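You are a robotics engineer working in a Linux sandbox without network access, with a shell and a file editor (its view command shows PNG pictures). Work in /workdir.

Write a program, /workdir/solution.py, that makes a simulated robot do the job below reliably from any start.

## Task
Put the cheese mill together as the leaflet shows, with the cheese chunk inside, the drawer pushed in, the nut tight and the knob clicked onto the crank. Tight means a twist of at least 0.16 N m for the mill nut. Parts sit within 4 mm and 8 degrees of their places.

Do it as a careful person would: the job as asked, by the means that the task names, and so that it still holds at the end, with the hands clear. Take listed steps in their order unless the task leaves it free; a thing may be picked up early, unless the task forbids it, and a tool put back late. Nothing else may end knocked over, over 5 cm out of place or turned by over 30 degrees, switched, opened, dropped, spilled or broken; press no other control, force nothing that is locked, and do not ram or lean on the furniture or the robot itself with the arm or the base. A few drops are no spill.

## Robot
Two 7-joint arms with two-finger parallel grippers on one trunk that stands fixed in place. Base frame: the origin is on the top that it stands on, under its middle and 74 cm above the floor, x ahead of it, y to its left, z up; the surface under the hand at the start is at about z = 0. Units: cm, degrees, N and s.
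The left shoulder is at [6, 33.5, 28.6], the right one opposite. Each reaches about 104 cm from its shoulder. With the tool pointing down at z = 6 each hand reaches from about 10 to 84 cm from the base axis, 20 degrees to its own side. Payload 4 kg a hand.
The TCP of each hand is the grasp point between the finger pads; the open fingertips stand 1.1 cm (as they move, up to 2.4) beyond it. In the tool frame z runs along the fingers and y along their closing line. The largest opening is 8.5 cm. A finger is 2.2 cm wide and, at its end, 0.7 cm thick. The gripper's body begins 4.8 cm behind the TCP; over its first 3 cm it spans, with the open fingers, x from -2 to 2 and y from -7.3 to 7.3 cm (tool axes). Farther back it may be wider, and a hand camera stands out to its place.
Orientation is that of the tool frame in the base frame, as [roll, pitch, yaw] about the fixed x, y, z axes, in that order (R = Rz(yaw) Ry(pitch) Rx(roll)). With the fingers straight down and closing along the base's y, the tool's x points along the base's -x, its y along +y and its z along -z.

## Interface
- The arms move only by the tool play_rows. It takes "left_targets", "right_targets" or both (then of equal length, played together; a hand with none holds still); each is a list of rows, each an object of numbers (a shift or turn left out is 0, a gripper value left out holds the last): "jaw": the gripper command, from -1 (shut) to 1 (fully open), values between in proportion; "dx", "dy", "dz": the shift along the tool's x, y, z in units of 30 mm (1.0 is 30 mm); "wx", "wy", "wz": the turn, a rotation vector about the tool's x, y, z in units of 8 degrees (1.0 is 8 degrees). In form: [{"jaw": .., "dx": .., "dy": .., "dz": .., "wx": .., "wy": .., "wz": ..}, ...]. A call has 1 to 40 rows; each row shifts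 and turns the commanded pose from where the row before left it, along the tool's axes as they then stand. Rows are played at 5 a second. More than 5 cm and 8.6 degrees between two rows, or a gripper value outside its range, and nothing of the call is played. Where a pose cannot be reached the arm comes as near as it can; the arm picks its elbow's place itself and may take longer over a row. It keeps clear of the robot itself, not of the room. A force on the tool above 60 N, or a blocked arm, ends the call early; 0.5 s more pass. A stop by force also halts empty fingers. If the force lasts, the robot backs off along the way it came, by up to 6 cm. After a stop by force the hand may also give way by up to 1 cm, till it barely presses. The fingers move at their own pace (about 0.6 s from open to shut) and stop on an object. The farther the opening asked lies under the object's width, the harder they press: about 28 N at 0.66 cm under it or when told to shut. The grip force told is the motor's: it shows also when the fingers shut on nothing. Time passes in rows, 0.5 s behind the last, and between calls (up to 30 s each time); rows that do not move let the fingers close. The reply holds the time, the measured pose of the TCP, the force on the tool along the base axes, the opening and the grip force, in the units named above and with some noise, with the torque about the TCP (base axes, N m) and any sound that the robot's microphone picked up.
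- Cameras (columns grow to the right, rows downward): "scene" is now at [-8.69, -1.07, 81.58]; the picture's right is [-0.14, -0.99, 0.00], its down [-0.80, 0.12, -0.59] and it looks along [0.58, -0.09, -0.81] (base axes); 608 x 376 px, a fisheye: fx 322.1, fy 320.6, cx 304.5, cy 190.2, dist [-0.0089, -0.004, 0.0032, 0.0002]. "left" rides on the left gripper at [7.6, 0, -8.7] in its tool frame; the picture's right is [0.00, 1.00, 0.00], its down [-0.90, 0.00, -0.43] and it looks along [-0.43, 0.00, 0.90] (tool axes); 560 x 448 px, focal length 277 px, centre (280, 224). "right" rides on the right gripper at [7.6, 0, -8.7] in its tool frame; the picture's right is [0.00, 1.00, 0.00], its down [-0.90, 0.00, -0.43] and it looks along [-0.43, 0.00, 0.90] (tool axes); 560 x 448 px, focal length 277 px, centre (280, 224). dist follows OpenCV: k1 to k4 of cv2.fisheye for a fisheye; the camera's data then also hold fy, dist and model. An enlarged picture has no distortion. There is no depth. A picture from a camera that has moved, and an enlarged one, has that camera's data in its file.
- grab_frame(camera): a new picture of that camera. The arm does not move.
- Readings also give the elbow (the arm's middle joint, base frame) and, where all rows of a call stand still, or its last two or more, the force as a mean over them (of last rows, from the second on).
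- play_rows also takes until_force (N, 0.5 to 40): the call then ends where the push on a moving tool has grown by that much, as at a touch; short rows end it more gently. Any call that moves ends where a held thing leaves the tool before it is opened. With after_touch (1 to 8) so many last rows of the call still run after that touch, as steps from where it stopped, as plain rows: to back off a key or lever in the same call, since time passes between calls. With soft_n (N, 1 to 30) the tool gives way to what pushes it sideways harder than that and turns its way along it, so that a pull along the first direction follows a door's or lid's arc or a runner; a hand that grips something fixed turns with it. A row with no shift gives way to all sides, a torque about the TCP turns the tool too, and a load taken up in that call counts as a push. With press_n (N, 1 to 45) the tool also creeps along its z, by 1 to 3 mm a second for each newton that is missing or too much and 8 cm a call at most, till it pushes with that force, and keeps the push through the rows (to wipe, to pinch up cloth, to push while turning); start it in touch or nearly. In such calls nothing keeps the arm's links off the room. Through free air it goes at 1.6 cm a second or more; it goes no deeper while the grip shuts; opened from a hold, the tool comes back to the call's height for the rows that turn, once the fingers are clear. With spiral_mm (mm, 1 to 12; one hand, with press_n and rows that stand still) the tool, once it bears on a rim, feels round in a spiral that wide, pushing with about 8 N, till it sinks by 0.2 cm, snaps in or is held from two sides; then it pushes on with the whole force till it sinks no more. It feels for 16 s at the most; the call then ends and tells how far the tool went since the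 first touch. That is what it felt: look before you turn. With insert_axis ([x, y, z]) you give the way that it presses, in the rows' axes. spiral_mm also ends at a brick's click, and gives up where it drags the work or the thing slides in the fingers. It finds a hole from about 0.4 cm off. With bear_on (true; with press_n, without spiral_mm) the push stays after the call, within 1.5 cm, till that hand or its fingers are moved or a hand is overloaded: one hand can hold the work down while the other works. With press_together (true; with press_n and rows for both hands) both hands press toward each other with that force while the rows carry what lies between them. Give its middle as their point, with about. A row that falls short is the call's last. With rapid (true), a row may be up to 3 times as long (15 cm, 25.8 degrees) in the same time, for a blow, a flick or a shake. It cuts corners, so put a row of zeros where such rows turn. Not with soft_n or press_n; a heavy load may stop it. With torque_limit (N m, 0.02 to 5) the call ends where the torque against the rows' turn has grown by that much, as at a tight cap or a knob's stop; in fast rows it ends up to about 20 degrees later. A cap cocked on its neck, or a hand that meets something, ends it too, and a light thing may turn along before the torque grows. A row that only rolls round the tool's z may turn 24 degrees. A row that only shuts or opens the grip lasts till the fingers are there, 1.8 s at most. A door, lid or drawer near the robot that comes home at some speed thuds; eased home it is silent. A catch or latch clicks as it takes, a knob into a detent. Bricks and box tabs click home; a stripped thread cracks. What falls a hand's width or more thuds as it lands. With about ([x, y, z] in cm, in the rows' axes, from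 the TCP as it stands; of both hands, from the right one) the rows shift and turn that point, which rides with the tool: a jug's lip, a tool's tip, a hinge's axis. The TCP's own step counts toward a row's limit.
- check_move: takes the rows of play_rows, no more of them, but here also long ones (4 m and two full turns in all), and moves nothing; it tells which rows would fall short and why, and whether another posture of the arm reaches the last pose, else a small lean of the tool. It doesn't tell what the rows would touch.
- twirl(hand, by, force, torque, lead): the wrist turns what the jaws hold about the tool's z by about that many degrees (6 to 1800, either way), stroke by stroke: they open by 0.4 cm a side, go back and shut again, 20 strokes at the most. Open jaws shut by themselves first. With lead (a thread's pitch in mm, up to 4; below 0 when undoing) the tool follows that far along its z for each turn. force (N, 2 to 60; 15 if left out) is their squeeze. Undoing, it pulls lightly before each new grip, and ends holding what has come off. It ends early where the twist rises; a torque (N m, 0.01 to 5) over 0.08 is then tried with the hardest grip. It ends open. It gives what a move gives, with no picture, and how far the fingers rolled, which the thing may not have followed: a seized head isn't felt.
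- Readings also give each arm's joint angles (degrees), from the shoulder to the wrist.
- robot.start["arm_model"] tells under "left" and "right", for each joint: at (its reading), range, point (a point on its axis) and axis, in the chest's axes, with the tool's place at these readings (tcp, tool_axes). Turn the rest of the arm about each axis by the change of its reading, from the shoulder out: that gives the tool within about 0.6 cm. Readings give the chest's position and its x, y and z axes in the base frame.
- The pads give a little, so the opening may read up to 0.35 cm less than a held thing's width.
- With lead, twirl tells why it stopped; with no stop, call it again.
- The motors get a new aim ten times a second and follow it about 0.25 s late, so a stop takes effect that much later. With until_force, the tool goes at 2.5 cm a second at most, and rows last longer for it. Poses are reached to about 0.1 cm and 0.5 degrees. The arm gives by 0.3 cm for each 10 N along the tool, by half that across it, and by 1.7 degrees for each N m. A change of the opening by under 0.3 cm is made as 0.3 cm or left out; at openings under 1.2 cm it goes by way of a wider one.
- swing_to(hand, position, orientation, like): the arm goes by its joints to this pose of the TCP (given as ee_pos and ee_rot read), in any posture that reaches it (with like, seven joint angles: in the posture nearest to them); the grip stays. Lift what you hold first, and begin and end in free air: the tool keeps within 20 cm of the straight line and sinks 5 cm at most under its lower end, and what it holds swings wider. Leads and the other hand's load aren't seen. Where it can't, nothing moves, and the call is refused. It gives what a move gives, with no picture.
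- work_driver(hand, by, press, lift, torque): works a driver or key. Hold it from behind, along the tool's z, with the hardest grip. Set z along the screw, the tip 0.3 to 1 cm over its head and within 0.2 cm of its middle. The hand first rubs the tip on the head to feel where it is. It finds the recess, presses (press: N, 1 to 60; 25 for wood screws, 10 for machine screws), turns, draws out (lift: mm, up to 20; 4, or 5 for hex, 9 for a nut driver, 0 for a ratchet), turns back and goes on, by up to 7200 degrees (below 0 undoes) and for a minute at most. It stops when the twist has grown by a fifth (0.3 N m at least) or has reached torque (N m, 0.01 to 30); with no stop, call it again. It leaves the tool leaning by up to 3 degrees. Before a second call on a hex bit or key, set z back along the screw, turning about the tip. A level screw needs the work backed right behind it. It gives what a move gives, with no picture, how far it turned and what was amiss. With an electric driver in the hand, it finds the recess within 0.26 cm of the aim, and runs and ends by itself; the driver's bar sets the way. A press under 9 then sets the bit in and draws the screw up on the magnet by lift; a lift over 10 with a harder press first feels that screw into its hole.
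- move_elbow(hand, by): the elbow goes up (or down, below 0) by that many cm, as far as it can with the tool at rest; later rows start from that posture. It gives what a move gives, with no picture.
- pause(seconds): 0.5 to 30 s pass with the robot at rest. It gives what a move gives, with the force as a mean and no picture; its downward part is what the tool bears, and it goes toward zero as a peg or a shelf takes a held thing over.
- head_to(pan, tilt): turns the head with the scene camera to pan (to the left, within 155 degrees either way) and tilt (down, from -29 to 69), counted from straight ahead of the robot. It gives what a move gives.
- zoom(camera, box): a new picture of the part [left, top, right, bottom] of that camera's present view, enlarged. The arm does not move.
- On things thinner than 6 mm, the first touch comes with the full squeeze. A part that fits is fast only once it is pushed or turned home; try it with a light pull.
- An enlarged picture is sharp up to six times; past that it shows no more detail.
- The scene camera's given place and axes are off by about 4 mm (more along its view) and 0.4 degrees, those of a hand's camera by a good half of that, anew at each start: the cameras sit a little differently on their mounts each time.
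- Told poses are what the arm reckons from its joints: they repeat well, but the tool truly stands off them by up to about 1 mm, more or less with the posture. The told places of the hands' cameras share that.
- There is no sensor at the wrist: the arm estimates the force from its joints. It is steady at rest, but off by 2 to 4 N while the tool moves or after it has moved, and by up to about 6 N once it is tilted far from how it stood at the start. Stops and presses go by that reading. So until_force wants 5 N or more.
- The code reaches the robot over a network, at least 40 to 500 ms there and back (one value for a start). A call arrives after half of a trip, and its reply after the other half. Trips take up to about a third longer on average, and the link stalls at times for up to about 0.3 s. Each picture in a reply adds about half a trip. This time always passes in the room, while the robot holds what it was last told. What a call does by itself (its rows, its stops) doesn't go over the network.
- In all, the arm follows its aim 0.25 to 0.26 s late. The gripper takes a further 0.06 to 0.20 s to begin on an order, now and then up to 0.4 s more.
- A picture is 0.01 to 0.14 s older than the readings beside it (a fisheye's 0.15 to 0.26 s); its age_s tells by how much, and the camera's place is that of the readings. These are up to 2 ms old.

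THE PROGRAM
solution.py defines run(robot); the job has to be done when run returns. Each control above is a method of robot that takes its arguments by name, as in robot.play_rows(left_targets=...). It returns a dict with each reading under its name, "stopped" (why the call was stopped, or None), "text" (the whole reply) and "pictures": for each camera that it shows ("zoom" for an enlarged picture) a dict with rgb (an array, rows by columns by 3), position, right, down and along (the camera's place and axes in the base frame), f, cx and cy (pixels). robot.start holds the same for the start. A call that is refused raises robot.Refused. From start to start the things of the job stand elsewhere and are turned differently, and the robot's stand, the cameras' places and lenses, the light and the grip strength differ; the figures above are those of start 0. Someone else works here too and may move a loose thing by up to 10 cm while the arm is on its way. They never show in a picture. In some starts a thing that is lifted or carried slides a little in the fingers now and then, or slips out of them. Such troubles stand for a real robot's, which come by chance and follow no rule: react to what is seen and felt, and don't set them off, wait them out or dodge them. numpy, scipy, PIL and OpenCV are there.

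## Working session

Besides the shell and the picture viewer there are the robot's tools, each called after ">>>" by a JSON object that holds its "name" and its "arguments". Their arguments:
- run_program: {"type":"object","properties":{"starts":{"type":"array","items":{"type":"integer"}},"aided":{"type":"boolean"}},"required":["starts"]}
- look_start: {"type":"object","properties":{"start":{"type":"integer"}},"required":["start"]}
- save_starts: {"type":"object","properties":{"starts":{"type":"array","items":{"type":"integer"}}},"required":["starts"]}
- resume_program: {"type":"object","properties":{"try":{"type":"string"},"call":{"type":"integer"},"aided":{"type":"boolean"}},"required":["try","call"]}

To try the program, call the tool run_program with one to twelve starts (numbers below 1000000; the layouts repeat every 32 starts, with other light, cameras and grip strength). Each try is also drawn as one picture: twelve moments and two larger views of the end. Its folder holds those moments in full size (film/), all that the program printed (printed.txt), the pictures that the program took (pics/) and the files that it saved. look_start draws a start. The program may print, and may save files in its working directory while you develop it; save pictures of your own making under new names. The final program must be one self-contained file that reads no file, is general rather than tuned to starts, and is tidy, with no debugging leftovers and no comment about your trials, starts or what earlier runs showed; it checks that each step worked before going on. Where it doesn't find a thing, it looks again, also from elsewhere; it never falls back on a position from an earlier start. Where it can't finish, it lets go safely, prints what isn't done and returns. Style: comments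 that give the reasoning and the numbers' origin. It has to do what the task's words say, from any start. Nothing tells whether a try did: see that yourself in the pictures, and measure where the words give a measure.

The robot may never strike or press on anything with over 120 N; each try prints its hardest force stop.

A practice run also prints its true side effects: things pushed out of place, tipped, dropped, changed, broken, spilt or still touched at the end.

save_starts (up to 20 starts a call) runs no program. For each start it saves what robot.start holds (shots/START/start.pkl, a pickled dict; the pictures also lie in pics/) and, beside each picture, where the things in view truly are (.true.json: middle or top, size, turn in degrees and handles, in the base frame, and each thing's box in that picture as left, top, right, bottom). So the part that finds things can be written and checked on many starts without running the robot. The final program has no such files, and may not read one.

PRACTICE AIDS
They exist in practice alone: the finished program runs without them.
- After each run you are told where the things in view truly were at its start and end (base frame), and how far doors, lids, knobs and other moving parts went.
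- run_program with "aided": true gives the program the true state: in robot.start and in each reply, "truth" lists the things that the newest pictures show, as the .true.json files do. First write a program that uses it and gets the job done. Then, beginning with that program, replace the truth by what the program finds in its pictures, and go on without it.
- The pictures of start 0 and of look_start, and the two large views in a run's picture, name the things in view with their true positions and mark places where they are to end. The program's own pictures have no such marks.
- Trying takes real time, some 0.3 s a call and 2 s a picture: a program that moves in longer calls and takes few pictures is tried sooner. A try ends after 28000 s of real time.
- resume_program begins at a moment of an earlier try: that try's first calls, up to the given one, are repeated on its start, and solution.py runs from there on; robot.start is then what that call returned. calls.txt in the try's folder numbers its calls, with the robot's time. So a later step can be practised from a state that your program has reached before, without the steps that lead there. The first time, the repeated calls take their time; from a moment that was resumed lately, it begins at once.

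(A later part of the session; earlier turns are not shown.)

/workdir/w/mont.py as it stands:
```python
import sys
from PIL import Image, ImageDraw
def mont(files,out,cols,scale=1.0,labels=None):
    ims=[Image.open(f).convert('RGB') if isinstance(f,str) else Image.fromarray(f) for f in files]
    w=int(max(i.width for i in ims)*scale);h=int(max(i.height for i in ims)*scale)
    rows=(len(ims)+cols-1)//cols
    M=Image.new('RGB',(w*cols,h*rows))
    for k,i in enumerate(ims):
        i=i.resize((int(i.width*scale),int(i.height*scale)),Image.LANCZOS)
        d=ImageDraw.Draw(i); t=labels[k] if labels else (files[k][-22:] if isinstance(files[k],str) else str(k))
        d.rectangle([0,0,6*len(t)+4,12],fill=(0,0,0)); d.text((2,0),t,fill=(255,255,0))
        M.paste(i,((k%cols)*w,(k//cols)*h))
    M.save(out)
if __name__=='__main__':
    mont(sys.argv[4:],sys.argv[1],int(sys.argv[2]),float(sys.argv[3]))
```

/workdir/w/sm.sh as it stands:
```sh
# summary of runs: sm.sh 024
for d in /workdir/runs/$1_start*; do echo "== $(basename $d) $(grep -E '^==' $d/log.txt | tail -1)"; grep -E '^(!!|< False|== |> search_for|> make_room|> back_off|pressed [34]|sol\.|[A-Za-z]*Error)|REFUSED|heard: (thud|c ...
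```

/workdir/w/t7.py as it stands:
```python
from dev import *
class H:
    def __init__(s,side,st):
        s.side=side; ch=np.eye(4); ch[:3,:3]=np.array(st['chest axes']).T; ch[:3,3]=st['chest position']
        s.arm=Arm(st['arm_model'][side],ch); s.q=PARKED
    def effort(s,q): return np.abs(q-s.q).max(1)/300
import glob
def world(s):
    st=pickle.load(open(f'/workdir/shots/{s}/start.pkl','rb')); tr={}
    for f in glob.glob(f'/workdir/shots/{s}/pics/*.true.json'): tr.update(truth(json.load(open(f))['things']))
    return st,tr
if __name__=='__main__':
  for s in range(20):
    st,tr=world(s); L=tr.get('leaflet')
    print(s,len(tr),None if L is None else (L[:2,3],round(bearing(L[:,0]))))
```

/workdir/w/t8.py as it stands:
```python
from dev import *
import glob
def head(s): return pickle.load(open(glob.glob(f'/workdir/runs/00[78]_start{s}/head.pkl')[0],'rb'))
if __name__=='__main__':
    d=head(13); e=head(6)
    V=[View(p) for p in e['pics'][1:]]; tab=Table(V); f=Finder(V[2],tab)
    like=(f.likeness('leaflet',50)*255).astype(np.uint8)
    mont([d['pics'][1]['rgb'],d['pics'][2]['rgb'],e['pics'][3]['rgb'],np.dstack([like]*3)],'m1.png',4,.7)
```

```bash
cd /workdir; cat w/src/f_plan.py
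```

```text
# --------------------------------------------------------------------------------- planning

@dataclass
class Grip:
    """A way to take a part, in the part's own frame."""
    point: tuple        # the point that lies between the pads
    width: float
    lines: list         # directions of the closing lines that hold it
    floor: float        # the fingertips stay above this: its flange, or what stands round its seat
    tilts: tuple = ()   # least, best and greatest tilt of the hand at the seat
    leans: tuple = (0, 180)     # it is only for a part that leans by so much

    @property
    def opening(self):
        """The opening with which the part is approached and let go: three times its place's error."""
        return min(self.width + 1.3, WIDEST)

    @property
    def on_wall(self):
        return self.width < 0.6


def across(*angles):
    return [pose(yaw=angle + turn)[:3, 0] for angle in angles for turn in (0, 180)]


ANY, ENDS = across(*range(0, 180, 15)), [(0, 0, 1), (0, 0, -1)]
UPRIGHT, FALLEN, OVERTURNED = (0, 20), (20, 180), (120, 180)
# A part's first grip takes it to its seat; the others get it out of a tight spot or set it up
# after a fall. At a tilt of 35 to 45 the camera looks straight down, where errors of height do no
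# harm, and the spindle passes in front of the gripper. The nut is screwed along the tool.
GRIPS = {
    'drawer': [Grip((0.2, 0, 1.7), 5.8, across(90), 0, (-35, 35, 60)), Grip((2.9, 0, 2.3), 5.8, across(90), 0),
               Grip((-3.78, 0, 2.7), 0.3, across(0), 0.6, leans=UPRIGHT),
               *(Grip((0.3, y, 2.7), 0.3, across(90), 0.6, leans=UPRIGHT) for y in (-2.75, 2.75)),
               *(Grip((0, y, z), 7.9, across(0), 0, leans=FALLEN) for z in (2.6, 0.8) for y in (-2.2, 2.2))],
    'disc': [Grip((0, 0, 1.3), 1.6, ANY, 0.15, (35, 45, 60), UPRIGHT),
             Grip((0, 0, 0.1), 7.4, ANY, 0, leans=OVERTURNED)],
    'cheese': [Grip((0, 0, 2.4), 4.1, across(90), 1.1, (-20, 35, 60)), Grip((0, 0, 2.4), 1.84, across(0), 0)],
    'barrel': [Grip((0, 0, 5.2), 7.4, ANY, 3, (20, 35, 60)), Grip((0, 0, 6.4), 7.4, ANY, 0),
               *(Grip((0, 0, z), 7.4, ANY, 0, leans=FALLEN) for z in (3.5, 0.6)),
               Grip((-2.7, 0, 3.5), 7, ENDS, 0, leans=FALLEN)],
    # Lying, the plate rolls as the fingers shut, until two flats of its hexagon face them.
    'plate': [Grip((0, 0, 5.5), 1.5, across(0, 60, 120), 4, (0, 35, 60), UPRIGHT),
              *(Grip((0, 0, z), width, ANY, 0, leans=FALLEN) for z, width in ((3.5, 1.6), (5, 1.6), (0.4, 6.3)))],
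    'lid': [Grip((0, 0, 2.2), 4.78, ANY, 1.25, (0, 35, 45), UPRIGHT),
            Grip((0, 0, 0.9), 7.52, ANY, 0, leans=FALLEN)],
    # The crank's hub holds firmly only in line with the flats of its hexagon.
    'crank': [Grip((0, 0, 0.8), 2.85, across(60, 120), 0, (0, 0, 20), UPRIGHT),
              *(Grip((x, 0, 0.3), 1.3, across(90), -0.1) for x in (3, 5.4)),
              *(Grip((0, y, 0.5), 1.03, ENDS, 0) for y in (-1, 1))],
    'nut': [Grip((0, 0, 1.2), 2.66, ANY, 0, (0, 0, 0)), Grip((0, 0, 1.6), 2.66, ANY, 0, leans=FALLEN)],
    'knob': [Grip((0, 0, 2.2), 2.5, ANY, 0, (0, 0, 0)), Grip((0, 0, 1.55), 3.1, ENDS, 0)],
}
TILTS = (0, 10, 20, 35, 45, 60, -10, -20, -35, -45)
BITE = 0.9          # the gripped point lies this far behind the fingertips
HOVER = 14          # swings begin and end this far above a part on the table
DRAWER_SLIDE = 2.6  # from a centimetre before the slot to where the fingers must let go ...
DRAWER_PUSH = 6.45  # ... which leaves this much to be pushed
# The cost of a degree of each joint with a part in the hand: joints 5 and 6 tip it.
CARRYING = np.array([1, 1, 1, 1, 3, 3, 1]) / 600
CEILING, OVERHANG = 90, np.repeat([4, 17], [5, 10])     # for the hand's and the arm's middle line
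# What to keep from each thing: about twice the error of its place. The leaflet and the wall
# are at first only known from the head's camera.
MARGINS = {'mill': 0.15, 'leaflet': 3, 'wall': 2.5, 'post': 0.7, 'head': 3, 'left foot': 2, 'right foot': 2}
LEAST_MARGINS = {'wall': 1.5, 'left foot': 1.2, 'right foot': 1.2}      # a little over that error


class Scene:
    """Where the things are believed to be."""

    def __init__(self):
        self.shapes = {**SHAPES, 'mill': MILL, 'leaflet': LEAFLET, 'post': POST, 'head': HEAD,
                       'left foot': ARM_FOOT, 'right foot': ARM_FOOT}
        self.poses = {'post': pose(), 'head': pose()}
        self.margins = dict(MARGINS)
        self.seated, self.handled, self.table = set(), set(), None

    def things(self, but=()):
        return [(self.shapes[name], T) for name, T in self.poses.items() if name not in but]

    def seat(self, name):
        """Where a part belongs. The knob goes with the crank, which can turn."""
        return (self.poses['crank'] @ inv(SEATS['crank']) if name == 'knob' else self.poses['mill']) @ SEATS[name]

    def loose(self):
        return [name for name in ORDER if name in self.poses and name not in self.seated]

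    def clearance(self, balls, skip=(), target=None):
        """The room that each set of balls has beyond the margins, up to 4; below 0 it collides.
        The `target`, a shape with its pose, is what the fingers close round: it has no margin."""
        points, radii = balls[..., :3].reshape(-1, 3), balls[..., 3].ravel()
        # The fingertips may come down to the table; all that is thicker keeps 7 mm from it.
        room = np.where(points[:, 2] < radii + 0.7 * (radii > 1), -1.0, 4.0)
        things = [(self.shapes[name], T, 0.05 if name in self.seated else self.margins.get(name, 0.5))
                  for name, T in self.poses.items() if name not in skip]
        for shape, T, margin in things + ([(*target, 0.05)] if target else []):
            reach = shape.radius + radii + margin + 4
            i = np.flatnonzero(((points - apply(T, shape.middle)) ** 2).sum(1) < reach ** 2)
            room[i] = np.minimum(room[i], shape.distance(T, points[i]) - radii[i] - margin)
        return room.reshape(balls.shape[:-1]).min(-1)


@dataclass
class Grasp:
    name: str
    grip: Grip
    line: np.ndarray
    tilt: float
    slant: float        # how far the way out goes back along the hand as it rises

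    def pose(self, T):
        """The hand's pose on the part when that lies at T."""
        point, t = apply(T, self.grip.point), np.radians(self.tilt)
        # The lower corner of a tilted pad (2.2 wide) keeps 2.5 mm from the floor.
        floor = T[2, 3] + self.grip.floor if lean(T) < 20 else 0
        point[2] = max(point[2], floor + 0.25 + BITE * np.cos(t) + 1.1 * abs(np.sin(t)))
        G = tool(point, bearing(T[:3, :3] @ self.line) + 90, self.tilt)
        return G @ pose((0, 0, BITE - tip_at(self.grip.width)))

    def path(self, T):
        """The way down to it. At its corner the fingertips are 2.5 cm above the part."""
        G = self.pose(T)
        rise = apply(T, SHAPES[self.name].corners)[:, 2].max() + 2.5 - apply(G, (0, 0, tip_at(WIDEST)))[2]
        return path_through(G, (0, 0, rise), (*(-self.slant * G[:2, 2]), HOVER))

    def checks(self, T):
        """The options for the clearance of that way. A grip on a wall puts a finger inside the part."""
        return dict(skip=[self.name], target=None if self.grip.on_wall else (SHAPES[self.name], T))


def path_through(T, *offsets):
    """Poses along straight stretches from T by way of the offsets, reversed so as to end at T."""
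    corners = np.array([(0, 0, 0), *offsets], float)
    shifts = [a + (b - a) * k / 5 for a, b in zip(corners, corners[1:]) for k in range(5)] + [corners[-1]]
    return np.array([moved(T, shift) for shift in shifts[::-1]])


def peek_shift(name, T):
    """The level shift, away from the camera's side, that shows the seat beside the held part."""
    back = unit(np.cross(T[:3, 1], [0, 0, 1]))
    return back * ({'crank': 3.5, 'cheese': 4.5}.get(name) or SHAPES[name].corners[:, 0].max() + 1.6)


def entry_rise(name):
    """How far above its seat a part clears the spindle, even if it has slid down by a centimetre."""
    return SPINDLE_TOP + 1.4 - SEATS[name][2, 3]


@dataclass
class Plan:
    hand: object
    grasp: Grasp
    posture: np.ndarray     # above the part
    stands: list            # the poses in which the part may be put on the table; None for its seat


class Planner:
    def __init__(self, scene, hands):
        self.scene, self.hands = scene, hands

    def other(self, hand):
        return next(h for h in self.hands if h is not hand)

    def effort(self, hand, postures):
        """A cost for the way to each posture, for which the other arm has to be folded away."""
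        way = np.abs(postures - hand.q)
        return (way @ CARRYING if hand.holds else way.max(1) / 300) + np.abs(self.other(hand).q - PARKED).max() / 300

    def room(self, hand, q, balls=None, beside=PARKED, **options):
        """Clearance of the arm, and of the balls at its tool, in each posture: from the things,
        from its own upper arm and from the other arm, which stands in the posture `beside`."""
        T, spine = hand.arm.spine(q)
        other = self.other(hand).arm.spine(beside[None])[1][0]
        # The tubes have a radius of 4.6 and the hand of about 8; the rest is a margin.
        tubes = np.concatenate([spine, np.full((*spine.shape[:2], 1), 6)], 2)
        front = tubes[:, 4:8] if balls is None else np.concatenate([tubes[:, 4:8], placed(balls, T)], 1)
        # The elbow has to pass a wall as near as the shoulder stands, so it asks for no room to spare.
        elbow = 4 * (self.scene.clearance(tubes[:, 8:13], **options) + 0.5)
        folded = np.linalg.norm(spine[:, :3, None] - spine[:, None, 10:], axis=3).min((1, 2))
        crossed = np.linalg.norm(spine[:, :, None] - other, axis=3).min((1, 2))
        # Only the space over the table is known to be free, up to where the folded arms stand.
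        within = (CEILING - spine[..., 2]).min(1)
        if self.scene.table:
            within = np.minimum(within, (self.scene.table.margin(spine) + OVERHANG).min(1))
        return np.min([self.scene.clearance(front, **options), elbow, folded - 16, crossed - 16, within], 0)

    def stations(self, paths, opening, hands, **options):
        """For each hand, the postures from which rows can follow the paths without touching
        anything: their path numbers, costs and joint angles."""
        room, found = np.zeros(len(paths)), {hand: [] for hand in hands}
        # There may be thousands of paths; batches keep the arrays small.
        for batch in np.array_split(np.arange(len(paths)), 1 + len(paths) // 150):
            room[batch] = self.scene.clearance(placed(hand_balls(opening), paths[batch]), **options).min(1)
            for hand in hands:
                allowed = np.array([i for i in batch if room[i] > 0 and not hand.was_refused(paths[i, 0])], int)
                index, start = hand.arm.postures(paths[allowed, 0])
                index, q = allowed[index], start
                good, cost, least = np.ones(len(q), bool), np.zeros(len(q)), room[index]
                for k in np.linspace(0, paths.shape[1] - 1, 4).round().astype(int):
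                    q, miss = hand.arm.approach(q, paths[index, k], 5 if k else 1)
                    good &= (miss < 0.1) & (hand.arm.slack(q).min(1) > 5)
                    cost = np.maximum(cost, hand.arm.strain(q))
                    least = np.minimum(least, self.room(hand, q, **options))
                good &= least > 0
                found[hand].append((index[good], (cost + 0.4 * (2.5 - least).clip(0))[good], start[good]))
        return {hand: [np.concatenate(column) for column in zip(*batches)] for hand, batches in found.items()}

    def can_follow(self, hand, path, opening, **options):
        """Whether rows can follow a path from where the hand is."""
        q = [hand.q[None]]
        for T in path:
            q.append(hand.arm.approach(q[-1], T[None], 4)[0])
        q = np.vstack(q[1:])
        return (gap_between(hand.arm.pose_at(q[-1]), path[-1])[0] < 0.1 and hand.arm.slack(q).min() > 2
                and self.room(hand, q, hand_balls(opening), **options).min() > -0.2)

    def routes(self, hand, start, end, balls, **options):
        """Lists of postures between which joint motion keeps 2 cm more than the margins (or what
        the ends keep): the direct way first, then ways by one posture in between."""
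        need = min(2.0, self.room(hand, np.array([start, end]), balls, **options).min()) - 0.4

        def clear(a, b):
            q = np.linspace(a, b, 3 + int(np.abs(b - a).max() / 3))
            return self.room(hand, q, balls, **options).min() > need

        if clear(start, end):
            yield [end]
        middle, random = (start + end) / 2, np.random.default_rng(0)
        vias = middle + random.normal(size=(120, 7)) * random.uniform(8, 45, (120, 1))
        vias = np.vstack([vias, np.linspace(middle, PARKED, 5)[1:]])
        vias = vias[(hand.arm.slack(vias).min(1) > 5) & (self.room(hand, vias, balls, **options) > 2)]
        for via in sorted(vias, key=lambda q: np.abs(q - middle).sum()):
            if not hand.was_refused(hand.arm.pose_at(via)) and clear(start, via) and clear(via, end):
                yield [via, end]

    def reach(self, paths, opening, hands, costs=None, **options):
        """The cheapest (hand, path, posture) that a hand can get to, or None."""
        if not paths:
            return None
        choices = []
        for hand, (index, cost, q) in self.stations(np.array(paths), opening, hands, **options).items():
            cost = cost + self.effort(hand, q) + (0 if costs is None else np.array(costs)[index])
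            choices += [(c, hand, paths[i], posture) for c, i, posture in zip(cost, index, q)]
        choices.sort(key=lambda c: c[0])
        return next(((hand, path, q) for _, hand, path, q in choices[:12]
                     if any(self.routes(hand, hand.q, q, hand.balls()))), None)

    def delivery(self, name, T, to_seat):
        """The hand's way to the pose T, in which it lets go of a part."""
        if not to_seat:
            return path_through(T, (0, 0, HOVER))
        if name == 'drawer':
            out = self.scene.poses['mill'][:3, 0] * DRAWER_SLIDE
            return path_through(T, out, out + [0, 0, HOVER])
        up = np.array([0, 0, entry_rise(name)])
        return path_through(T, up, up + peek_shift(name, T) + [0, 0, 0.6])

    def picks(self, name, grip, T):
        """The grasps of one grip on a part that lies at T, and the hands' stations for them; or None."""
        grasps = [Grasp(name, grip, line, tilt, slant)
                  for line in grip.lines if abs(T[2, :3] @ line) < 0.15 and grip.leans[0] <= lean(T) <= grip.leans[1]
                  for tilt in TILTS if abs(tilt) <= 20 or not grip.on_wall
                  for slant in ((0, 10) if abs(tilt) >= 20 else (0,))]
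        if not grasps:
            return None
        paths = np.array([grasp.path(T) for grasp in grasps])
        # The lifted part has to get out along the same way, no closer to anything than it lies.
        load = placed(load_balls(name, np.eye(4)), paths @ inv(paths[:, -1:]) @ T)
        room = self.scene.clearance(load + [0, 0, 0.5, 0], skip=[name])
        free = np.flatnonzero(room.min(1) > np.minimum(room[:, -1], 0) - 0.4)
        grasps = [grasps[i] for i in free]
        stations = grasps and self.stations(paths[free], grip.opening, self.hands, **grasps[0].checks(T))
        return (grasps, stations) if grasps and any(len(s[0]) for s in stations.values()) else None

    def transfer(self, T, picks, goals, to_seat):
        """The cheapest plan that takes a part from T to one of the goals by one of the picks, or None."""
        grasps, starts = picks
        name, grip = grasps[0].name, grasps[0].grip
        # Over the table the hand may also be rolled, by up to 50 degrees.
        least, best, most, roll = (*grip.tilts, 0.15) if to_seat else (-60, 0, 75, 0.77)
        ends, pairs = {}, []
        for i in np.unique(np.concatenate([index for index, _, _ in starts.values()])):
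            held = inv(T) @ grasps[i].pose(T)
            for E in (goal @ held for goal in goals):
                tilt = np.degrees(np.arctan2(E[2, 0], -E[2, 2]))
                if least - 3 < tilt < most + 3 and abs(E[2, 1]) < roll:
                    k = ends.setdefault(tuple(np.round(E[:3].ravel(), 2)), (len(ends), E))[0]
                    pairs.append((i, k, abs(tilt - best) / 40 + 0.3 * (grasps[i].tilt < 0) + grasps[i].slant / 50))
        if not pairs:
            return None
        table = np.full((len(grasps), len(ends)), np.inf)
        for i, k, cost in pairs:
            table[i, k] = cost
        paths = np.array([self.delivery(name, E, to_seat) for _, E in ends.values()])
        hands, choices = [hand for hand in self.hands if len(starts[hand][0])], []
        for hand, (k, end_cost, end) in self.stations(paths, grip.opening, hands, skip=[name]).items():
            i, cost, start = starts[hand]
            total = (table[np.ix_(i, k)] + (cost + self.effort(hand, start))[:, None] + end_cost
                     + cdist(start * CARRYING, end * CARRYING, 'cityblock'))
            for a, b in zip(*np.unravel_index(np.argsort(total, None)[:4], total.shape)):
                if total[a, b] < np.inf:
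                    choices.append((total[a, b], hand, grasps[i[a]], start[a], end[b]))
        for _, hand, grasp, start, end in sorted(choices, key=lambda c: c[0]):
            balls = np.vstack([hand_balls(grip.width), load_balls(name, inv(grasp.pose(T)) @ T)])
            if (any(self.routes(hand, hand.q, start, hand_balls(grip.opening)))
                    and any(self.routes(hand, start, end, balls, skip=[name]))):
                return Plan(hand, grasp, start, None if to_seat else goals)
        return None
```

>>> {"name": "run_program", "arguments": {"starts": [74,76,77,78,79,80], "aided": true}}

```text
start 74: the program ran to its end; ended at 836 s after 390 calls; force stops 0; side effects: none; picture: runs/041_start74/film.png
truly, at the start (base frame, cm): mill drawer middle [62.7, 13.4, 1.7], turned 42.0 degrees; grating disc middle [100.6, -6.5, 0.8], turned 87.0 degrees; cheese chunk middle [74.0, -12.3, 1.7], turned -47.0 degrees; mill barrel middle [75.7, 2.5, 3.5], turned 165.0 degrees; press plate middle [43.4, 6.7, 3.3], turned 129.0 degrees; mill lid middle [31.1, -7.5, 1.3], turned -82.0 degrees; mill crank middle [43.6, -10.9, 0.9], turned 6.0 degrees; crank knob middle [31.2, 13.8, 1.3], turned -135.0 degrees; mill nut middle [48.1, -2.8, 0.7], turned 126.0 degrees
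truly, at the end (base frame, cm): mill drawer middle [60.0, -1.5, 2.7], turned 180.0 degrees; grating disc middle [60.0, -3.0, 6.6], turned 57.0 degrees; cheese chunk middle [58.0, -3.1, 7.7], turned 180.0 degrees; mill barrel middle [60.0, -3.0, 9.5], turned 165.0 degrees; press plate middle [60.0, -3.0, 12.7], turned 120.0 degrees; mill lid middle [60.0, -2.9, 13.7], turned -81.0 degrees; mill crank middle [56.7, -3.1, 15.9], turned 180.0 degrees; crank knob middle [52.7, -3.0, 17.0], turned 151.0 degrees; mill nut middle [60.0, -3.0, 16.8], turned 146.0 degrees

start 76: the program ran to its end; ended at 784 s after 347 calls; force stops 0; side effects: none; picture: runs/041_start76/film.png
truly, at the start (base frame, cm): mill drawer middle [18.5, 33.8, 1.7], turned -53.0 degrees; grating disc middle [23.9, 9.5, 0.8], turned -68.0 degrees; cheese chunk middle [47.5, 20.1, 1.7], turned 55.0 degrees; mill barrel middle [30.4, 24.7, 3.5], turned 104.0 degrees; press plate middle [44.6, -10.2, 3.3], turned 68.0 degrees; mill lid middle [42.9, -21.1, 1.3], turned 88.0 degrees; mill crank middle [27.2, -18.6, 0.9], turned 13.0 degrees; crank knob middle [26.4, -26.4, 1.3], turned 19.0 degrees; mill nut middle [13.1, -8.6, 0.7], turned 115.0 degrees; leaflet middle [60.8, -8.4, 13.3], turned -91.0 degrees
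truly, at the end (base frame, cm): mill drawer middle [31.5, -5.1, 2.7], turned -90.0 degrees; grating disc middle [33.0, -5.0, 6.6], turned -113.0 degrees; cheese chunk middle [33.0, -7.1, 7.7], turned -91.0 degrees; mill barrel middle [33.0, -5.0, 9.5], turned 28.0 degrees; press plate middle [33.0, -4.9, 12.7], turned 89.0 degrees; mill lid middle [32.9, -5.0, 13.7], turned 103.0 degrees; mill crank middle [32.9, -8.3, 15.9], turned -91.0 degrees; crank knob middle [32.8, -12.2, 16.9], turned 31.0 degrees; mill nut middle [33.0, -5.0, 16.8], turned 144.0 degrees

start 77: the program ran to its end; ended at 1184 s after 542 calls; force stops 0; side effects: none; picture: runs/041_start77/film.png
truly, at the start (base frame, cm): mill drawer middle [35.3, 21.1, 1.7], turned -50.0 degrees; grating disc middle [24.2, 3.5, 0.8], turned -134.0 degrees; cheese chunk middle [8.9, 15.0, 1.7], turned 62.0 degrees; mill barrel middle [38.0, 9.5, 3.5], turned -86.0 degrees; press plate middle [24.9, -22.5, 3.3], turned -18.0 degrees; mill lid middle [33.2, -33.5, 1.3], turned -9.0 degrees; mill crank middle [14.0, -19.1, 0.9], turned -177.0 degrees; mill nut middle [49.1, -46.6, 0.7], turned 53.0 degrees; leaflet middle [59.0, -10.3, 13.3], turned -90.0 degrees
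truly, at the end (base frame, cm): mill drawer middle [31.5, -10.0, 2.7], turned -90.0 degrees; grating disc middle [33.0, -10.1, 6.6], turned -99.0 degrees; cheese chunk middle [33.0, -12.0, 7.7], turned -90.0 degrees; mill barrel middle [33.0, -9.9, 9.5], turned -110.0 degrees; press plate middle [33.0, -10.0, 12.7], turned -91.0 degrees; mill lid middle [33.0, -10.0, 13.7], turned 6.0 degrees; mill crank middle [32.8, -13.4, 15.9], turned -93.0 degrees; crank knob middle [32.6, -17.3, 17.0], turned 105.0 degrees; mill nut middle [33.0, -10.0, 16.8], turned 115.0 degrees
Trying again: the crank slipped out of the fingers.

start 78: the program ran to its end; ended at 932 s after 398 calls; force stops 0; side effects: none; picture: runs/041_start78/film.png
truly, at the start (base frame, cm): mill drawer middle [21.1, 34.4, 1.7], turned -157.0 degrees; grating disc middle [45.1, 35.0, 0.8], turned -29.0 degrees; cheese chunk middle [11.9, 3.7, 1.7], turned -178.0 degrees; mill barrel middle [26.0, 19.6, 3.5], turned -70.0 degrees; press plate middle [32.7, -32.8, 3.3], turned 8.0 degrees; mill lid middle [11.6, -6.7, 1.3], turned -37.0 degrees; mill crank middle [18.6, -27.1, 0.9], turned 172.0 degrees; crank knob middle [32.1, -25.7, 1.3], turned 71.0 degrees; mill nut middle [2.3, -11.6, 0.7], turned -59.0 degrees; leaflet middle [53.4, 4.7, 13.3], turned -89.0 degrees
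truly, at the end (base frame, cm): mill drawer middle [26.5, 0.0, 2.7], turned -90.0 degrees; grating disc middle [28.0, 0.1, 6.6], turned -74.0 degrees; cheese chunk middle [28.0, -2.0, 7.7], turned -90.0 degrees; mill barrel middle [28.1, 0.1, 9.5], turned -129.0 degrees; press plate middle [28.0, 0.0, 12.7], turned 90.0 degrees; mill lid middle [28.0, 0.0, 13.7], turned 24.0 degrees; mill crank middle [28.0, -3.4, 15.9], turned -90.0 degrees; crank knob middle [28.0, -7.3, 17.0], turned 44.0 degrees; mill nut middle [28.0, 0.0, 16.8], turned -29.0 degrees

start 79: the program ran to its end; ended at 20 s after 5 calls; force stops 0; side effects: none; picture: runs/041_start79/film.png
truly, at the start (base frame, cm): mill drawer middle [38.2, -9.1, 1.7], turned 168.0 degrees; grating disc middle [17.5, 15.4, 0.8], turned 170.0 degrees; cheese chunk middle [8.9, 2.3, 1.7], turned 41.0 degrees; mill barrel middle [36.5, 17.2, 3.5], turned 2.0 degrees; press plate middle [31.6, -21.5, 3.3], turned 90.0 degrees; mill lid middle [32.4, -34.1, 1.3], turned 94.0 degrees; mill crank middle [10.2, -22.4, 0.9], turned -96.0 degrees; crank knob middle [17.0, -3.3, 1.3], turned 77.0 degrees; mill nut middle [22.8, -28.9, 0.7], turned 129.0 degrees; leaflet middle [53.8, -10.1, 13.3], turned -89.0 degrees
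truly, at the end (base frame, cm): mill drawer middle [38.2, -9.1, 1.7], turned 168.0 degrees; grating disc middle [17.5, 15.4, 0.8], turned 170.0 degrees; cheese chunk middle [8.9, 2.3, 1.7], turned 41.0 degrees; mill barrel middle [36.5, 17.2, 3.5], turned 2.0 degrees; press plate middle [31.6, -21.5, 3.3], turned 90.0 degrees; mill lid middle [32.4, -34.1, 1.3], turned 94.0 degrees; mill crank middle [10.2, -22.4, 0.9], turned -96.0 degrees; crank knob middle [17.0, -3.3, 1.3], turned 77.0 degrees; mill nut middle [22.8, -28.9, 0.7], turned 129.0 degrees
EXC Trouble('the left arm stopped 3.8 cm short: None')

start 80: the program ran to its end; ended at 751 s after 367 calls; force stops 0; side effects: none; picture: runs/041_start80/film.png
truly, at the start (base frame, cm): mill drawer middle [70.3, 14.9, 1.7], turned 5.0 degrees; grating disc middle [75.9, -7.2, 0.8], turned -96.0 degrees; cheese chunk middle [73.1, -15.8, 1.7], turned 164.0 degrees; mill barrel middle [80.4, 4.5, 3.5], turned -6.0 degrees; press plate middle [42.4, 3.5, 3.3], turned 30.0 degrees; mill lid middle [57.1, 17.4, 1.3], turned 94.0 degrees; mill crank middle [55.9, -13.4, 0.9], turned 148.0 degrees; crank knob middle [44.2, -8.3, 1.3], turned 146.0 degrees; mill nut middle [26.5, 15.3, 0.7], turned -132.0 degrees; leaflet middle [61.7, -29.9, 13.3], turned -179.0 degrees
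truly, at the end (base frame, cm): grating disc middle [60.1, -3.0, 6.6], turned -81.0 degrees; cheese chunk middle [58.0, -3.1, 7.7], turned -180.0 degrees; mill barrel middle [60.0, -3.0, 9.5], turned 5.0 degrees; press plate middle [60.0, -3.0, 12.7], turned 0.0 degrees; mill lid middle [60.0, -3.0, 13.7], turned 49.0 degrees; mill crank middle [56.6, -2.9, 15.9], turned 178.0 degrees; crank knob middle [52.7, -2.8, 17.0], turned 136.0 degrees; mill nut middle [60.0, -3.0, 16.8], turned -175.0 degrees
```

```bash
cd /workdir; cat runs/041_start79/log.txt | cut -c1-500; cat runs/041_start79/calls.txt | cut -c1-300; sh w/sm.sh 041; grep -h -E '^#[12] ' runs/0[34]*/log.txt | cut -c1-80 | awk '{print $3,$4,$5,$6,$7}' | sort | awk '{print}' | head -0; for d in runs/03[2-9]_* runs/04*; do head -1 $d/calls.txt | cut -c1-10 >/dev/null; done; cat w/dev.py | head -40
```

```text
#1 t1 l 5r  [53.77 -7.49 35.95] [179.9 0.1 180.0] F[-1 -1 2] o8.51 left hand out of reach, approached as far as the arm can: row 3 (row 3: joint 6 at its end (1 is at the shoulder); short by 0.8 cm and 0.0 degrees)
#2 t2 l 3r  [53.74 -7.44 36.18] [-180.0 0.2 -180.0] F[0 -1 1] o8.51 left hand out of reach, approached as far as the arm can: row 1 (row 1: joint 6 at its end (1 is at the shoulder); short by 1.1 cm and 0.0 degrees)
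Traceback (most recent call last):
  File "/workdir/w/devrun.py", line 172, in main
    job=S.Job(robot); job.survey(); first=0
                      ~~~~~~~~~~^^
  File "/workdir/w/sol.py", line 1629, in survey
    hand.go(raised(hand.pose, max(40 - hand.pose[2, 3], 0)))
    ~~~~~~~^^^^^^^^^^^^^^^^^^^^^^^^^^^^^^^^^^^^^^^^^^^^^^^^^
  File "/workdir/w/sol.py", line 1259, in go
    raise Trouble(f'the {self.side} arm stopped {length:.1f} cm short: {reply["stopped"]}')
sol.Trouble: the left arm stopped 3.8 cm short: None

> back_off left
#3 t6 l swing_to  [47.55 22.74 51.23] [-170.1 -2.5 -99.1] F[-0 -2 3] o8.51 q[9 12 -5 56 -1 102 85] 
#4 t11 l swing_to  [37.19 26.32 68.74] [-171.6 -54.4 -12.7] F[-2 1 5] o8.51 q[-5 -25 -11 75 -0 75 0] 
> back_off right
#5 t20 r swing_to  [37.25 -26.28 68.74] [171.9 -54.3 12.6] F[-1 1 -1] o8.51 q[-3 -25 -11 75 1 75 -1] 
1 1.3 s play_rows
2 2.4 s play_rows
3 6.1 s swing_to
4 11.3 s swing_to
5 19.7 s swing_to
== 041_start74 == end at call 389 cpu 68 mem 311 197
[drawer][disc][cheese]< False;> back_off right;[barrel][plate][lid][crank][nut]< False;> back_off left;< False;> search_for nut;> back_off left;[knob]#338 REFUSED;> back_off left;[end]> back_off left;> back_off right;
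== 041_start76 == end at call 346 cpu 51 mem 276 199
[drawer]> back_off right;[disc][cheese][barrel][plate][lid][crank][nut][knob]#301 REFUSED;> back_off left;[end]> back_off left;> back_off right;
== 041_start77 == end at call 541 cpu 186 mem 315 187
[drawer][disc][cheese]> back_off right;[barrel]< False;> back_off right;< False;> search_for barrel;> back_off right;[plate][lid][crank]!! take : the crank slipped out of the fingers;> back_off left;> search_for crank ;> search_for crank;< False;> back_off left;> search_for crank;> back_off left;[nut][knob]> search_for knob;< False;> back_off right;> search_for knob;> back_off right;#488 REFUSED;> back_off left;[end]> back_off left;> back_off right;
== 041_start78 == end at call 397 cpu 51 mem 293 195
[drawer][disc][cheese]< False;> back_off right;[barrel][plate][lid][crank][nut][knob]#348 REFUSED;> back_off right;[end]> back_off left;> back_off right;
== 041_start79 
sol.Trouble: the left arm stopped 3.8 cm short: None;> back_off left;> back_off right;
== 041_start80 == end at call 366 cpu 47 mem 255 200
[drawer][disc][cheese][barrel][plate][lid][crank][nut][knob]#314 REFUSED;> back_off right;[end]> back_off left;> back_off right;
import sys,pickle,json,time,numpy as np,cv2
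sys.path.insert(0,'/workdir/w')
import sol as S
from sol import *
from mont import mont
from PIL import Image
np.set_printoptions(precision=2,suppress=True,linewidth=170)
NAMES={'mill drawer':'drawer','grating disc':'disc','cheese chunk':'cheese','mill barrel':'barrel','press plate':'plate','mill lid':'lid','mill crank':'crank','crank knob':'knob','mill nut':'nut','leaflet':'leaflet'}
def truth(things):
    out={}
    for t in things:
        n=NAMES.get(t['name']); c=np.array(t['centre']); a=t['yaw']
        if n is None: continue
        if n=='leaflet': out[n]=pose([c[0],c[1],0],a-90)@pose([9.65,0,0]); continue
        if n=='drawer': a-=90
        T=pose(c,a,t['tilt'] if n=='knob' else 0); out[n]=T@pose(-SHAPES[n].middle)
    return out
def load(f):
    d=json.load(open(f+'.json')); d['rgb']=np.array(Image.open(f+'.png').convert('RGB')); return d
def draw(view,things,k=1,others=()):
    im=cv2.resize(np.ascontiguousarray(view.rgb),None,fx=k,fy=k,interpolation=cv2.INTER_CUBIC)
    for shape,T in things:
        i=S.seen_edges(view,shape,T,others)
        for u in view.project(apply(T,shape.points[i])):
            x,y=np.round((u+.5)*k-.5).astype(int); im[y:y+2,x:x+2]=(0,255,255)
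    return im
```

>>> {"name": "look_start", "arguments": {"start": 79}}

```text
t: 0.0
left_ee_pos: [53.86, -7.53, 31.83]
left_ee_rot: [179.9, 0.0, 180.0]
left_contact_force: [0.0, 0.0, 0.0]
left_torque: [0.0, 0.0, 0.0]
left_opening: 8.51
left_grasp_force: 0.1
left_joint angles: [39.4, 49.8, -3.3, 27.4, 2.7, 102.9, 139.0]
left_elbow: [31.11, 13.01, 55.8]
right_ee_pos: [39.43, -48.83, 35.62]
right_ee_rot: [180.0, 0.1, -180.0]
right_contact_force: [0.0, 0.0, 0.0]
right_torque: [0.0, 0.0, 0.0]
right_opening: 8.51
right_grasp_force: 0.0
right_joint angles: [3.1, 8.1, 33.9, 89.8, -4.5, 83.4, -149.0]
right_elbow: [12.31, -33.31, 70.2]
chest position: [0.01, 0.0, 28.59]
chest axes: [[1.0, 0.0, 0.0], [0.0, 1.0, 0.0], [0.0, 0.0, 1.0]]
head pan, tilt: [15.4, 49.7]
pictures: runs/042_start79/pics/000_scene.png, runs/042_start79/pics/000_right.png, runs/042_start79/pics/000_left.png
```

```bash
cd /workdir; for d in runs/0[234]*_start{15,47,79,9,41,73}; do [ -f $d/log.txt ] && echo $d $(grep -E '^#[12] ' $d/log.txt | cut -c1-45); done; ls shots | head -30; cat w/t6.py; cat w/all10.sh
```

```text
runs/023_start15 #1 t1 l 1r [45.95 -1.60 42.62] [180.0 0.0 -1 #2 t2 r 1r [32.39 -47.77 42.78] [180.0 0.0 -
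runs/032_start47 #1 t1 l 4r [54.33 -1.21 39.94] [-180.0 0.0 - #2 t2 r 1r [36.69 -44.31 39.96] [179.9 0.0 -
runs/038_start47 #1 t1 l 4r [54.33 -1.21 39.94] [-180.0 0.0 - #2 t2 r 1r [36.69 -44.31 39.96] [179.9 0.0 -
runs/041_start79 #1 t1 l 5r [53.77 -7.49 35.95] [179.9 0.1 18 #2 t2 l 3r [53.74 -7.44 36.18] [-180.0 0.2 -
runs/023_start9 #1 t1 l 3r [42.16 18.39 40.03] [-179.9 0.1 - #2 t2 r 2r [41.63 -19.42 39.99] [179.9 0.1 -
runs/029_start9 #1 t1 l 3r [42.16 18.39 40.03] [-179.9 0.1 - #2 t2 r 2r [41.63 -19.42 39.99] [179.9 0.1 -
runs/033_start41 #1 t1 l 1r [32.31 19.26 40.33] [-180.0 0.0 1 #2 t2 r 3r [43.62 -14.43 40.02] [-179.9 0.0
runs/039_start73 #1 t2 l 5r [39.92 22.91 40.09] [-179.9 0.1 - #2 t3 r 2r [42.89 -16.72 40.07] [179.9 0.0 1
runs/040_start73 #1 t2 l 5r [39.92 22.91 40.09] [-179.9 0.1 - #2 t3 r 2r [42.89 -16.72 40.07] [179.9 0.0 1
0
1
10
11
12
13
14
15
16
17
18
19
2
3
4
5
6
7
8
9
from t8 import *
from t7 import world
class Fake:
    def __init__(s,st,d): s.start=st; s.pics=iter(d['pics'][1:])
    def zoom(s,**k): return dict(pictures=dict(zoom=next(s.pics)))
out={}
for s in map(int,sys.argv[1:]):
    t0=time.time(); d=head(s); st,tr=world(s); tr.update(truth(d['truth']))
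    W=Workplace(Fake(st,d))
    for h in W.hands: h.q=np.array([8,-25,0,75,0,75,0.])
    V=[W.head_zoom(0) for _ in range(3)]; W.find_furniture(V); t1=time.time(); W.spot(V,ORDER); P=W.scene.poses
    line=f"{s} mill {P['mill'][:2,3]} {bearing(P['mill'][:,0]):.0f} wall {P['wall'][:2,3]}"
    if 'leaflet' in tr: line+=' leaflet %.1f/%.0f'%gap_between(P['leaflet'],tr['leaflet'])
    for n in ORDER:
        if n not in P: line+=f' {n}:MISSING'; continue
        if n not in tr: line+=f' {n}:NOTRUTH'; continue
        e=np.linalg.norm(middle_of(n,P[n])-middle_of(n,tr[n])); k=2 if n=='knob' else 0
        dy=wrap(bearing(P[n][:,k])-bearing(tr[n][:,k]),PERIOD.get(n,360)) if n in ('drawer','cheese','crank','knob') else 0
        if e>1.5 or abs(dy)>10: line+=f' {n}:{e:.1f}/{dy:.0f}'
    print(line,round(t1-t0,1),round(time.time()-t1,1),flush=True)
    pickle.dump((P,W.scene.table,tr),open(f'/tmp/scene{s}.pkl','wb'))
cd /workdir/w; export OMP_NUM_THREADS=1; (python3 t10.py 0 1 2 3 4 5 6 7 8 9 > /tmp/a.txt 2>&1 &  python3 t10.py 10 11 12 13 14 15 16 17 18 19 > /tmp/b.txt 2>&1; wait); cat /tmp/a.txt /tmp/b.txt
```

>>> {"name": "save_starts", "arguments": {"starts": [104,105,106,107,112,114,115,136,137,138,139,144,146,147,168,169,170,171,176,178]}}

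```text
shots/104: start.pkl, pics/000_scene.true.json, pics/000_right.true.json, pics/000_left.true.json
shots/105: start.pkl, pics/000_scene.true.json, pics/000_right.true.json, pics/000_left.true.json
shots/106: start.pkl, pics/000_scene.true.json, pics/000_right.true.json, pics/000_left.true.json
shots/107: start.pkl, pics/000_scene.true.json, pics/000_right.true.json, pics/000_left.true.json
shots/112: start.pkl, pics/000_scene.true.json, pics/000_right.true.json, pics/000_left.true.json
shots/114: start.pkl, pics/000_scene.true.json, pics/000_right.true.json, pics/000_left.true.json
shots/115: start.pkl, pics/000_scene.true.json, pics/000_right.true.json, pics/000_left.true.json
shots/136: start.pkl, pics/000_scene.true.json, pics/000_right.true.json, pics/000_left.true.json
shots/137: start.pkl, pics/000_scene.true.json, pics/000_right.true.json, pics/000_left.true.json
shots/138: start.pkl, pics/000_scene.true.json, pics/000_right.true.json, pics/000_left.true.json
shots/139: start.pkl, pics/000_scene.true.json, pics/000_right.true.json, pics/000_left.true.json
shots/144: start.pkl, pics/000_scene.true.json, pics/000_right.true.json, pics/000_left.true.json
shots/146: start.pkl, pics/000_scene.true.json, pics/000_right.true.json, pics/000_left.true.json
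shots/147: start.pkl, pics/000_scene.true.json, pics/000_right.true.json, pics/000_left.true.json
shots/168: start.pkl, pics/000_scene.true.json, pics/000_right.true.json, pics/000_left.true.json
shots/169: start.pkl, pics/000_scene.true.json, pics/000_right.true.json, pics/000_left.true.json
shots/170: start.pkl, pics/000_scene.true.json, pics/000_right.true.json, pics/000_left.true.json
shots/171: start.pkl, pics/000_scene.true.json, pics/000_right.true.json, pics/000_left.true.json
shots/176: start.pkl, pics/000_scene.true.json, pics/000_right.true.json, pics/000_left.true.json
shots/178: start.pkl, pics/000_scene.true.json, pics/000_right.true.json, pics/000_left.true.json
```

>>> {"name": "save_starts", "arguments": {"starts": [96,97,98,99,100,101,102,103,108,109,110,111,113,143,175,207,239,129,131,133]}}

```text
shots/96: start.pkl, pics/000_scene.true.json, pics/000_right.true.json, pics/000_left.true.json
shots/97: start.pkl, pics/000_scene.true.json, pics/000_right.true.json, pics/000_left.true.json
shots/98: start.pkl, pics/000_scene.true.json, pics/000_right.true.json, pics/000_left.true.json
shots/99: start.pkl, pics/000_scene.true.json, pics/000_right.true.json, pics/000_left.true.json
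shots/100: start.pkl, pics/000_scene.true.json, pics/000_right.true.json, pics/000_left.true.json
shots/101: start.pkl, pics/000_scene.true.json, pics/000_right.true.json, pics/000_left.true.json
shots/102: start.pkl, pics/000_scene.true.json, pics/000_right.true.json, pics/000_left.true.json
shots/103: start.pkl, pics/000_scene.true.json, pics/000_right.true.json, pics/000_left.true.json
shots/108: start.pkl, pics/000_scene.true.json, pics/000_right.true.json, pics/000_left.true.json
shots/109: start.pkl, pics/000_scene.true.json, pics/000_right.true.json, pics/000_left.true.json
shots/110: start.pkl, pics/000_scene.true.json, pics/000_right.true.json, pics/000_left.true.json
shots/111: start.pkl, pics/000_scene.true.json, pics/000_right.true.json, pics/000_left.true.json
shots/113: start.pkl, pics/000_scene.true.json, pics/000_right.true.json, pics/000_left.true.json
shots/143: start.pkl, pics/000_scene.true.json, pics/000_right.true.json, pics/000_left.true.json
shots/175: start.pkl, pics/000_scene.true.json, pics/000_right.true.json, pics/000_left.true.json
shots/207: start.pkl, pics/000_scene.true.json, pics/000_right.true.json, pics/000_left.true.json
shots/239: start.pkl, pics/000_scene.true.json, pics/000_right.true.json, pics/000_left.true.json
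shots/129: start.pkl, pics/000_scene.true.json, pics/000_right.true.json, pics/000_left.true.json
shots/131: start.pkl, pics/000_scene.true.json, pics/000_right.true.json, pics/000_left.true.json
shots/133: start.pkl, pics/000_scene.true.json, pics/000_right.true.json, pics/000_left.true.json
```

```bash
cd /workdir/w; ls /tmp/scene*.pkl | wc -l; cat t7.py | head -30; cat t10.py | head -40
```

```text
20
from dev import *
class H:
    def __init__(s,side,st):
        s.side=side; ch=np.eye(4); ch[:3,:3]=np.array(st['chest axes']).T; ch[:3,3]=st['chest position']
        s.arm=Arm(st['arm_model'][side],ch); s.q=PARKED
    def effort(s,q): return np.abs(q-s.q).max(1)/300
import glob
def world(s):
    st=pickle.load(open(f'/workdir/shots/{s}/start.pkl','rb')); tr={}
    for f in glob.glob(f'/workdir/shots/{s}/pics/*.true.json'): tr.update(truth(json.load(open(f))['things']))
    return st,tr
if __name__=='__main__':
  for s in range(20):
    st,tr=world(s); L=tr.get('leaflet')
    print(s,len(tr),None if L is None else (L[:2,3],round(bearing(L[:,0]))))
from t7 import *
class Fake:
    def __init__(s,st): s.start=st
for s in map(int,sys.argv[1:]):
    st,_=world(s); P,table,tr=pickle.load(open(f'/tmp/scene{s}.pkl','rb'))
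    W=Job(Fake(st)); sc=W.scene; sc.poses.update(P); sc.table=table; sc.shapes['wall']=table.wall_behind(P['leaflet'])[0]
    for n in ORDER:
        if n in tr and n in ('cheese','knob'): sc.poses[n]=tr[n]
    for h in W.hands: h.q=PARKED
    sc.margins['leaflet']=1
    if 'leaflet' in tr: sc.poses['leaflet']=tr['leaflet']
    line=f'{s}:'; t0=time.time()
    def show(p): return 'NONE' if not p else f'{p.hand.side[0]}{p.grasp.tilt}'+'s'*(p.grasp.slant>0)+['','b','c','d'][[g is p.grasp.grip for g in GRIPS[p.grasp.name]].index(True)]+('*' if p.stands else '')
    for o in sc.loose():
        if o!='drawer' and LANE.distance(P['mill'],apply(sc.poses[o],SHAPES[o].points)).min()<0:
            p=W.plan_aside(o); line+=f' ({o} {show(p)})'
            if p: sc.poses[o]=p.stands[0]
    for n in ORDER:
        p=W.plan_for(n); line+=f' {n[:3]}:'+show(p)
        sc.poses[n]=sc.seat(n); sc.seated.add(n)
    print(line,round(time.time()-t0,1),flush=True)
import resource; print('maxrss',resource.getrusage(resource.RUSAGE_SELF).ru_maxrss//1024)
```

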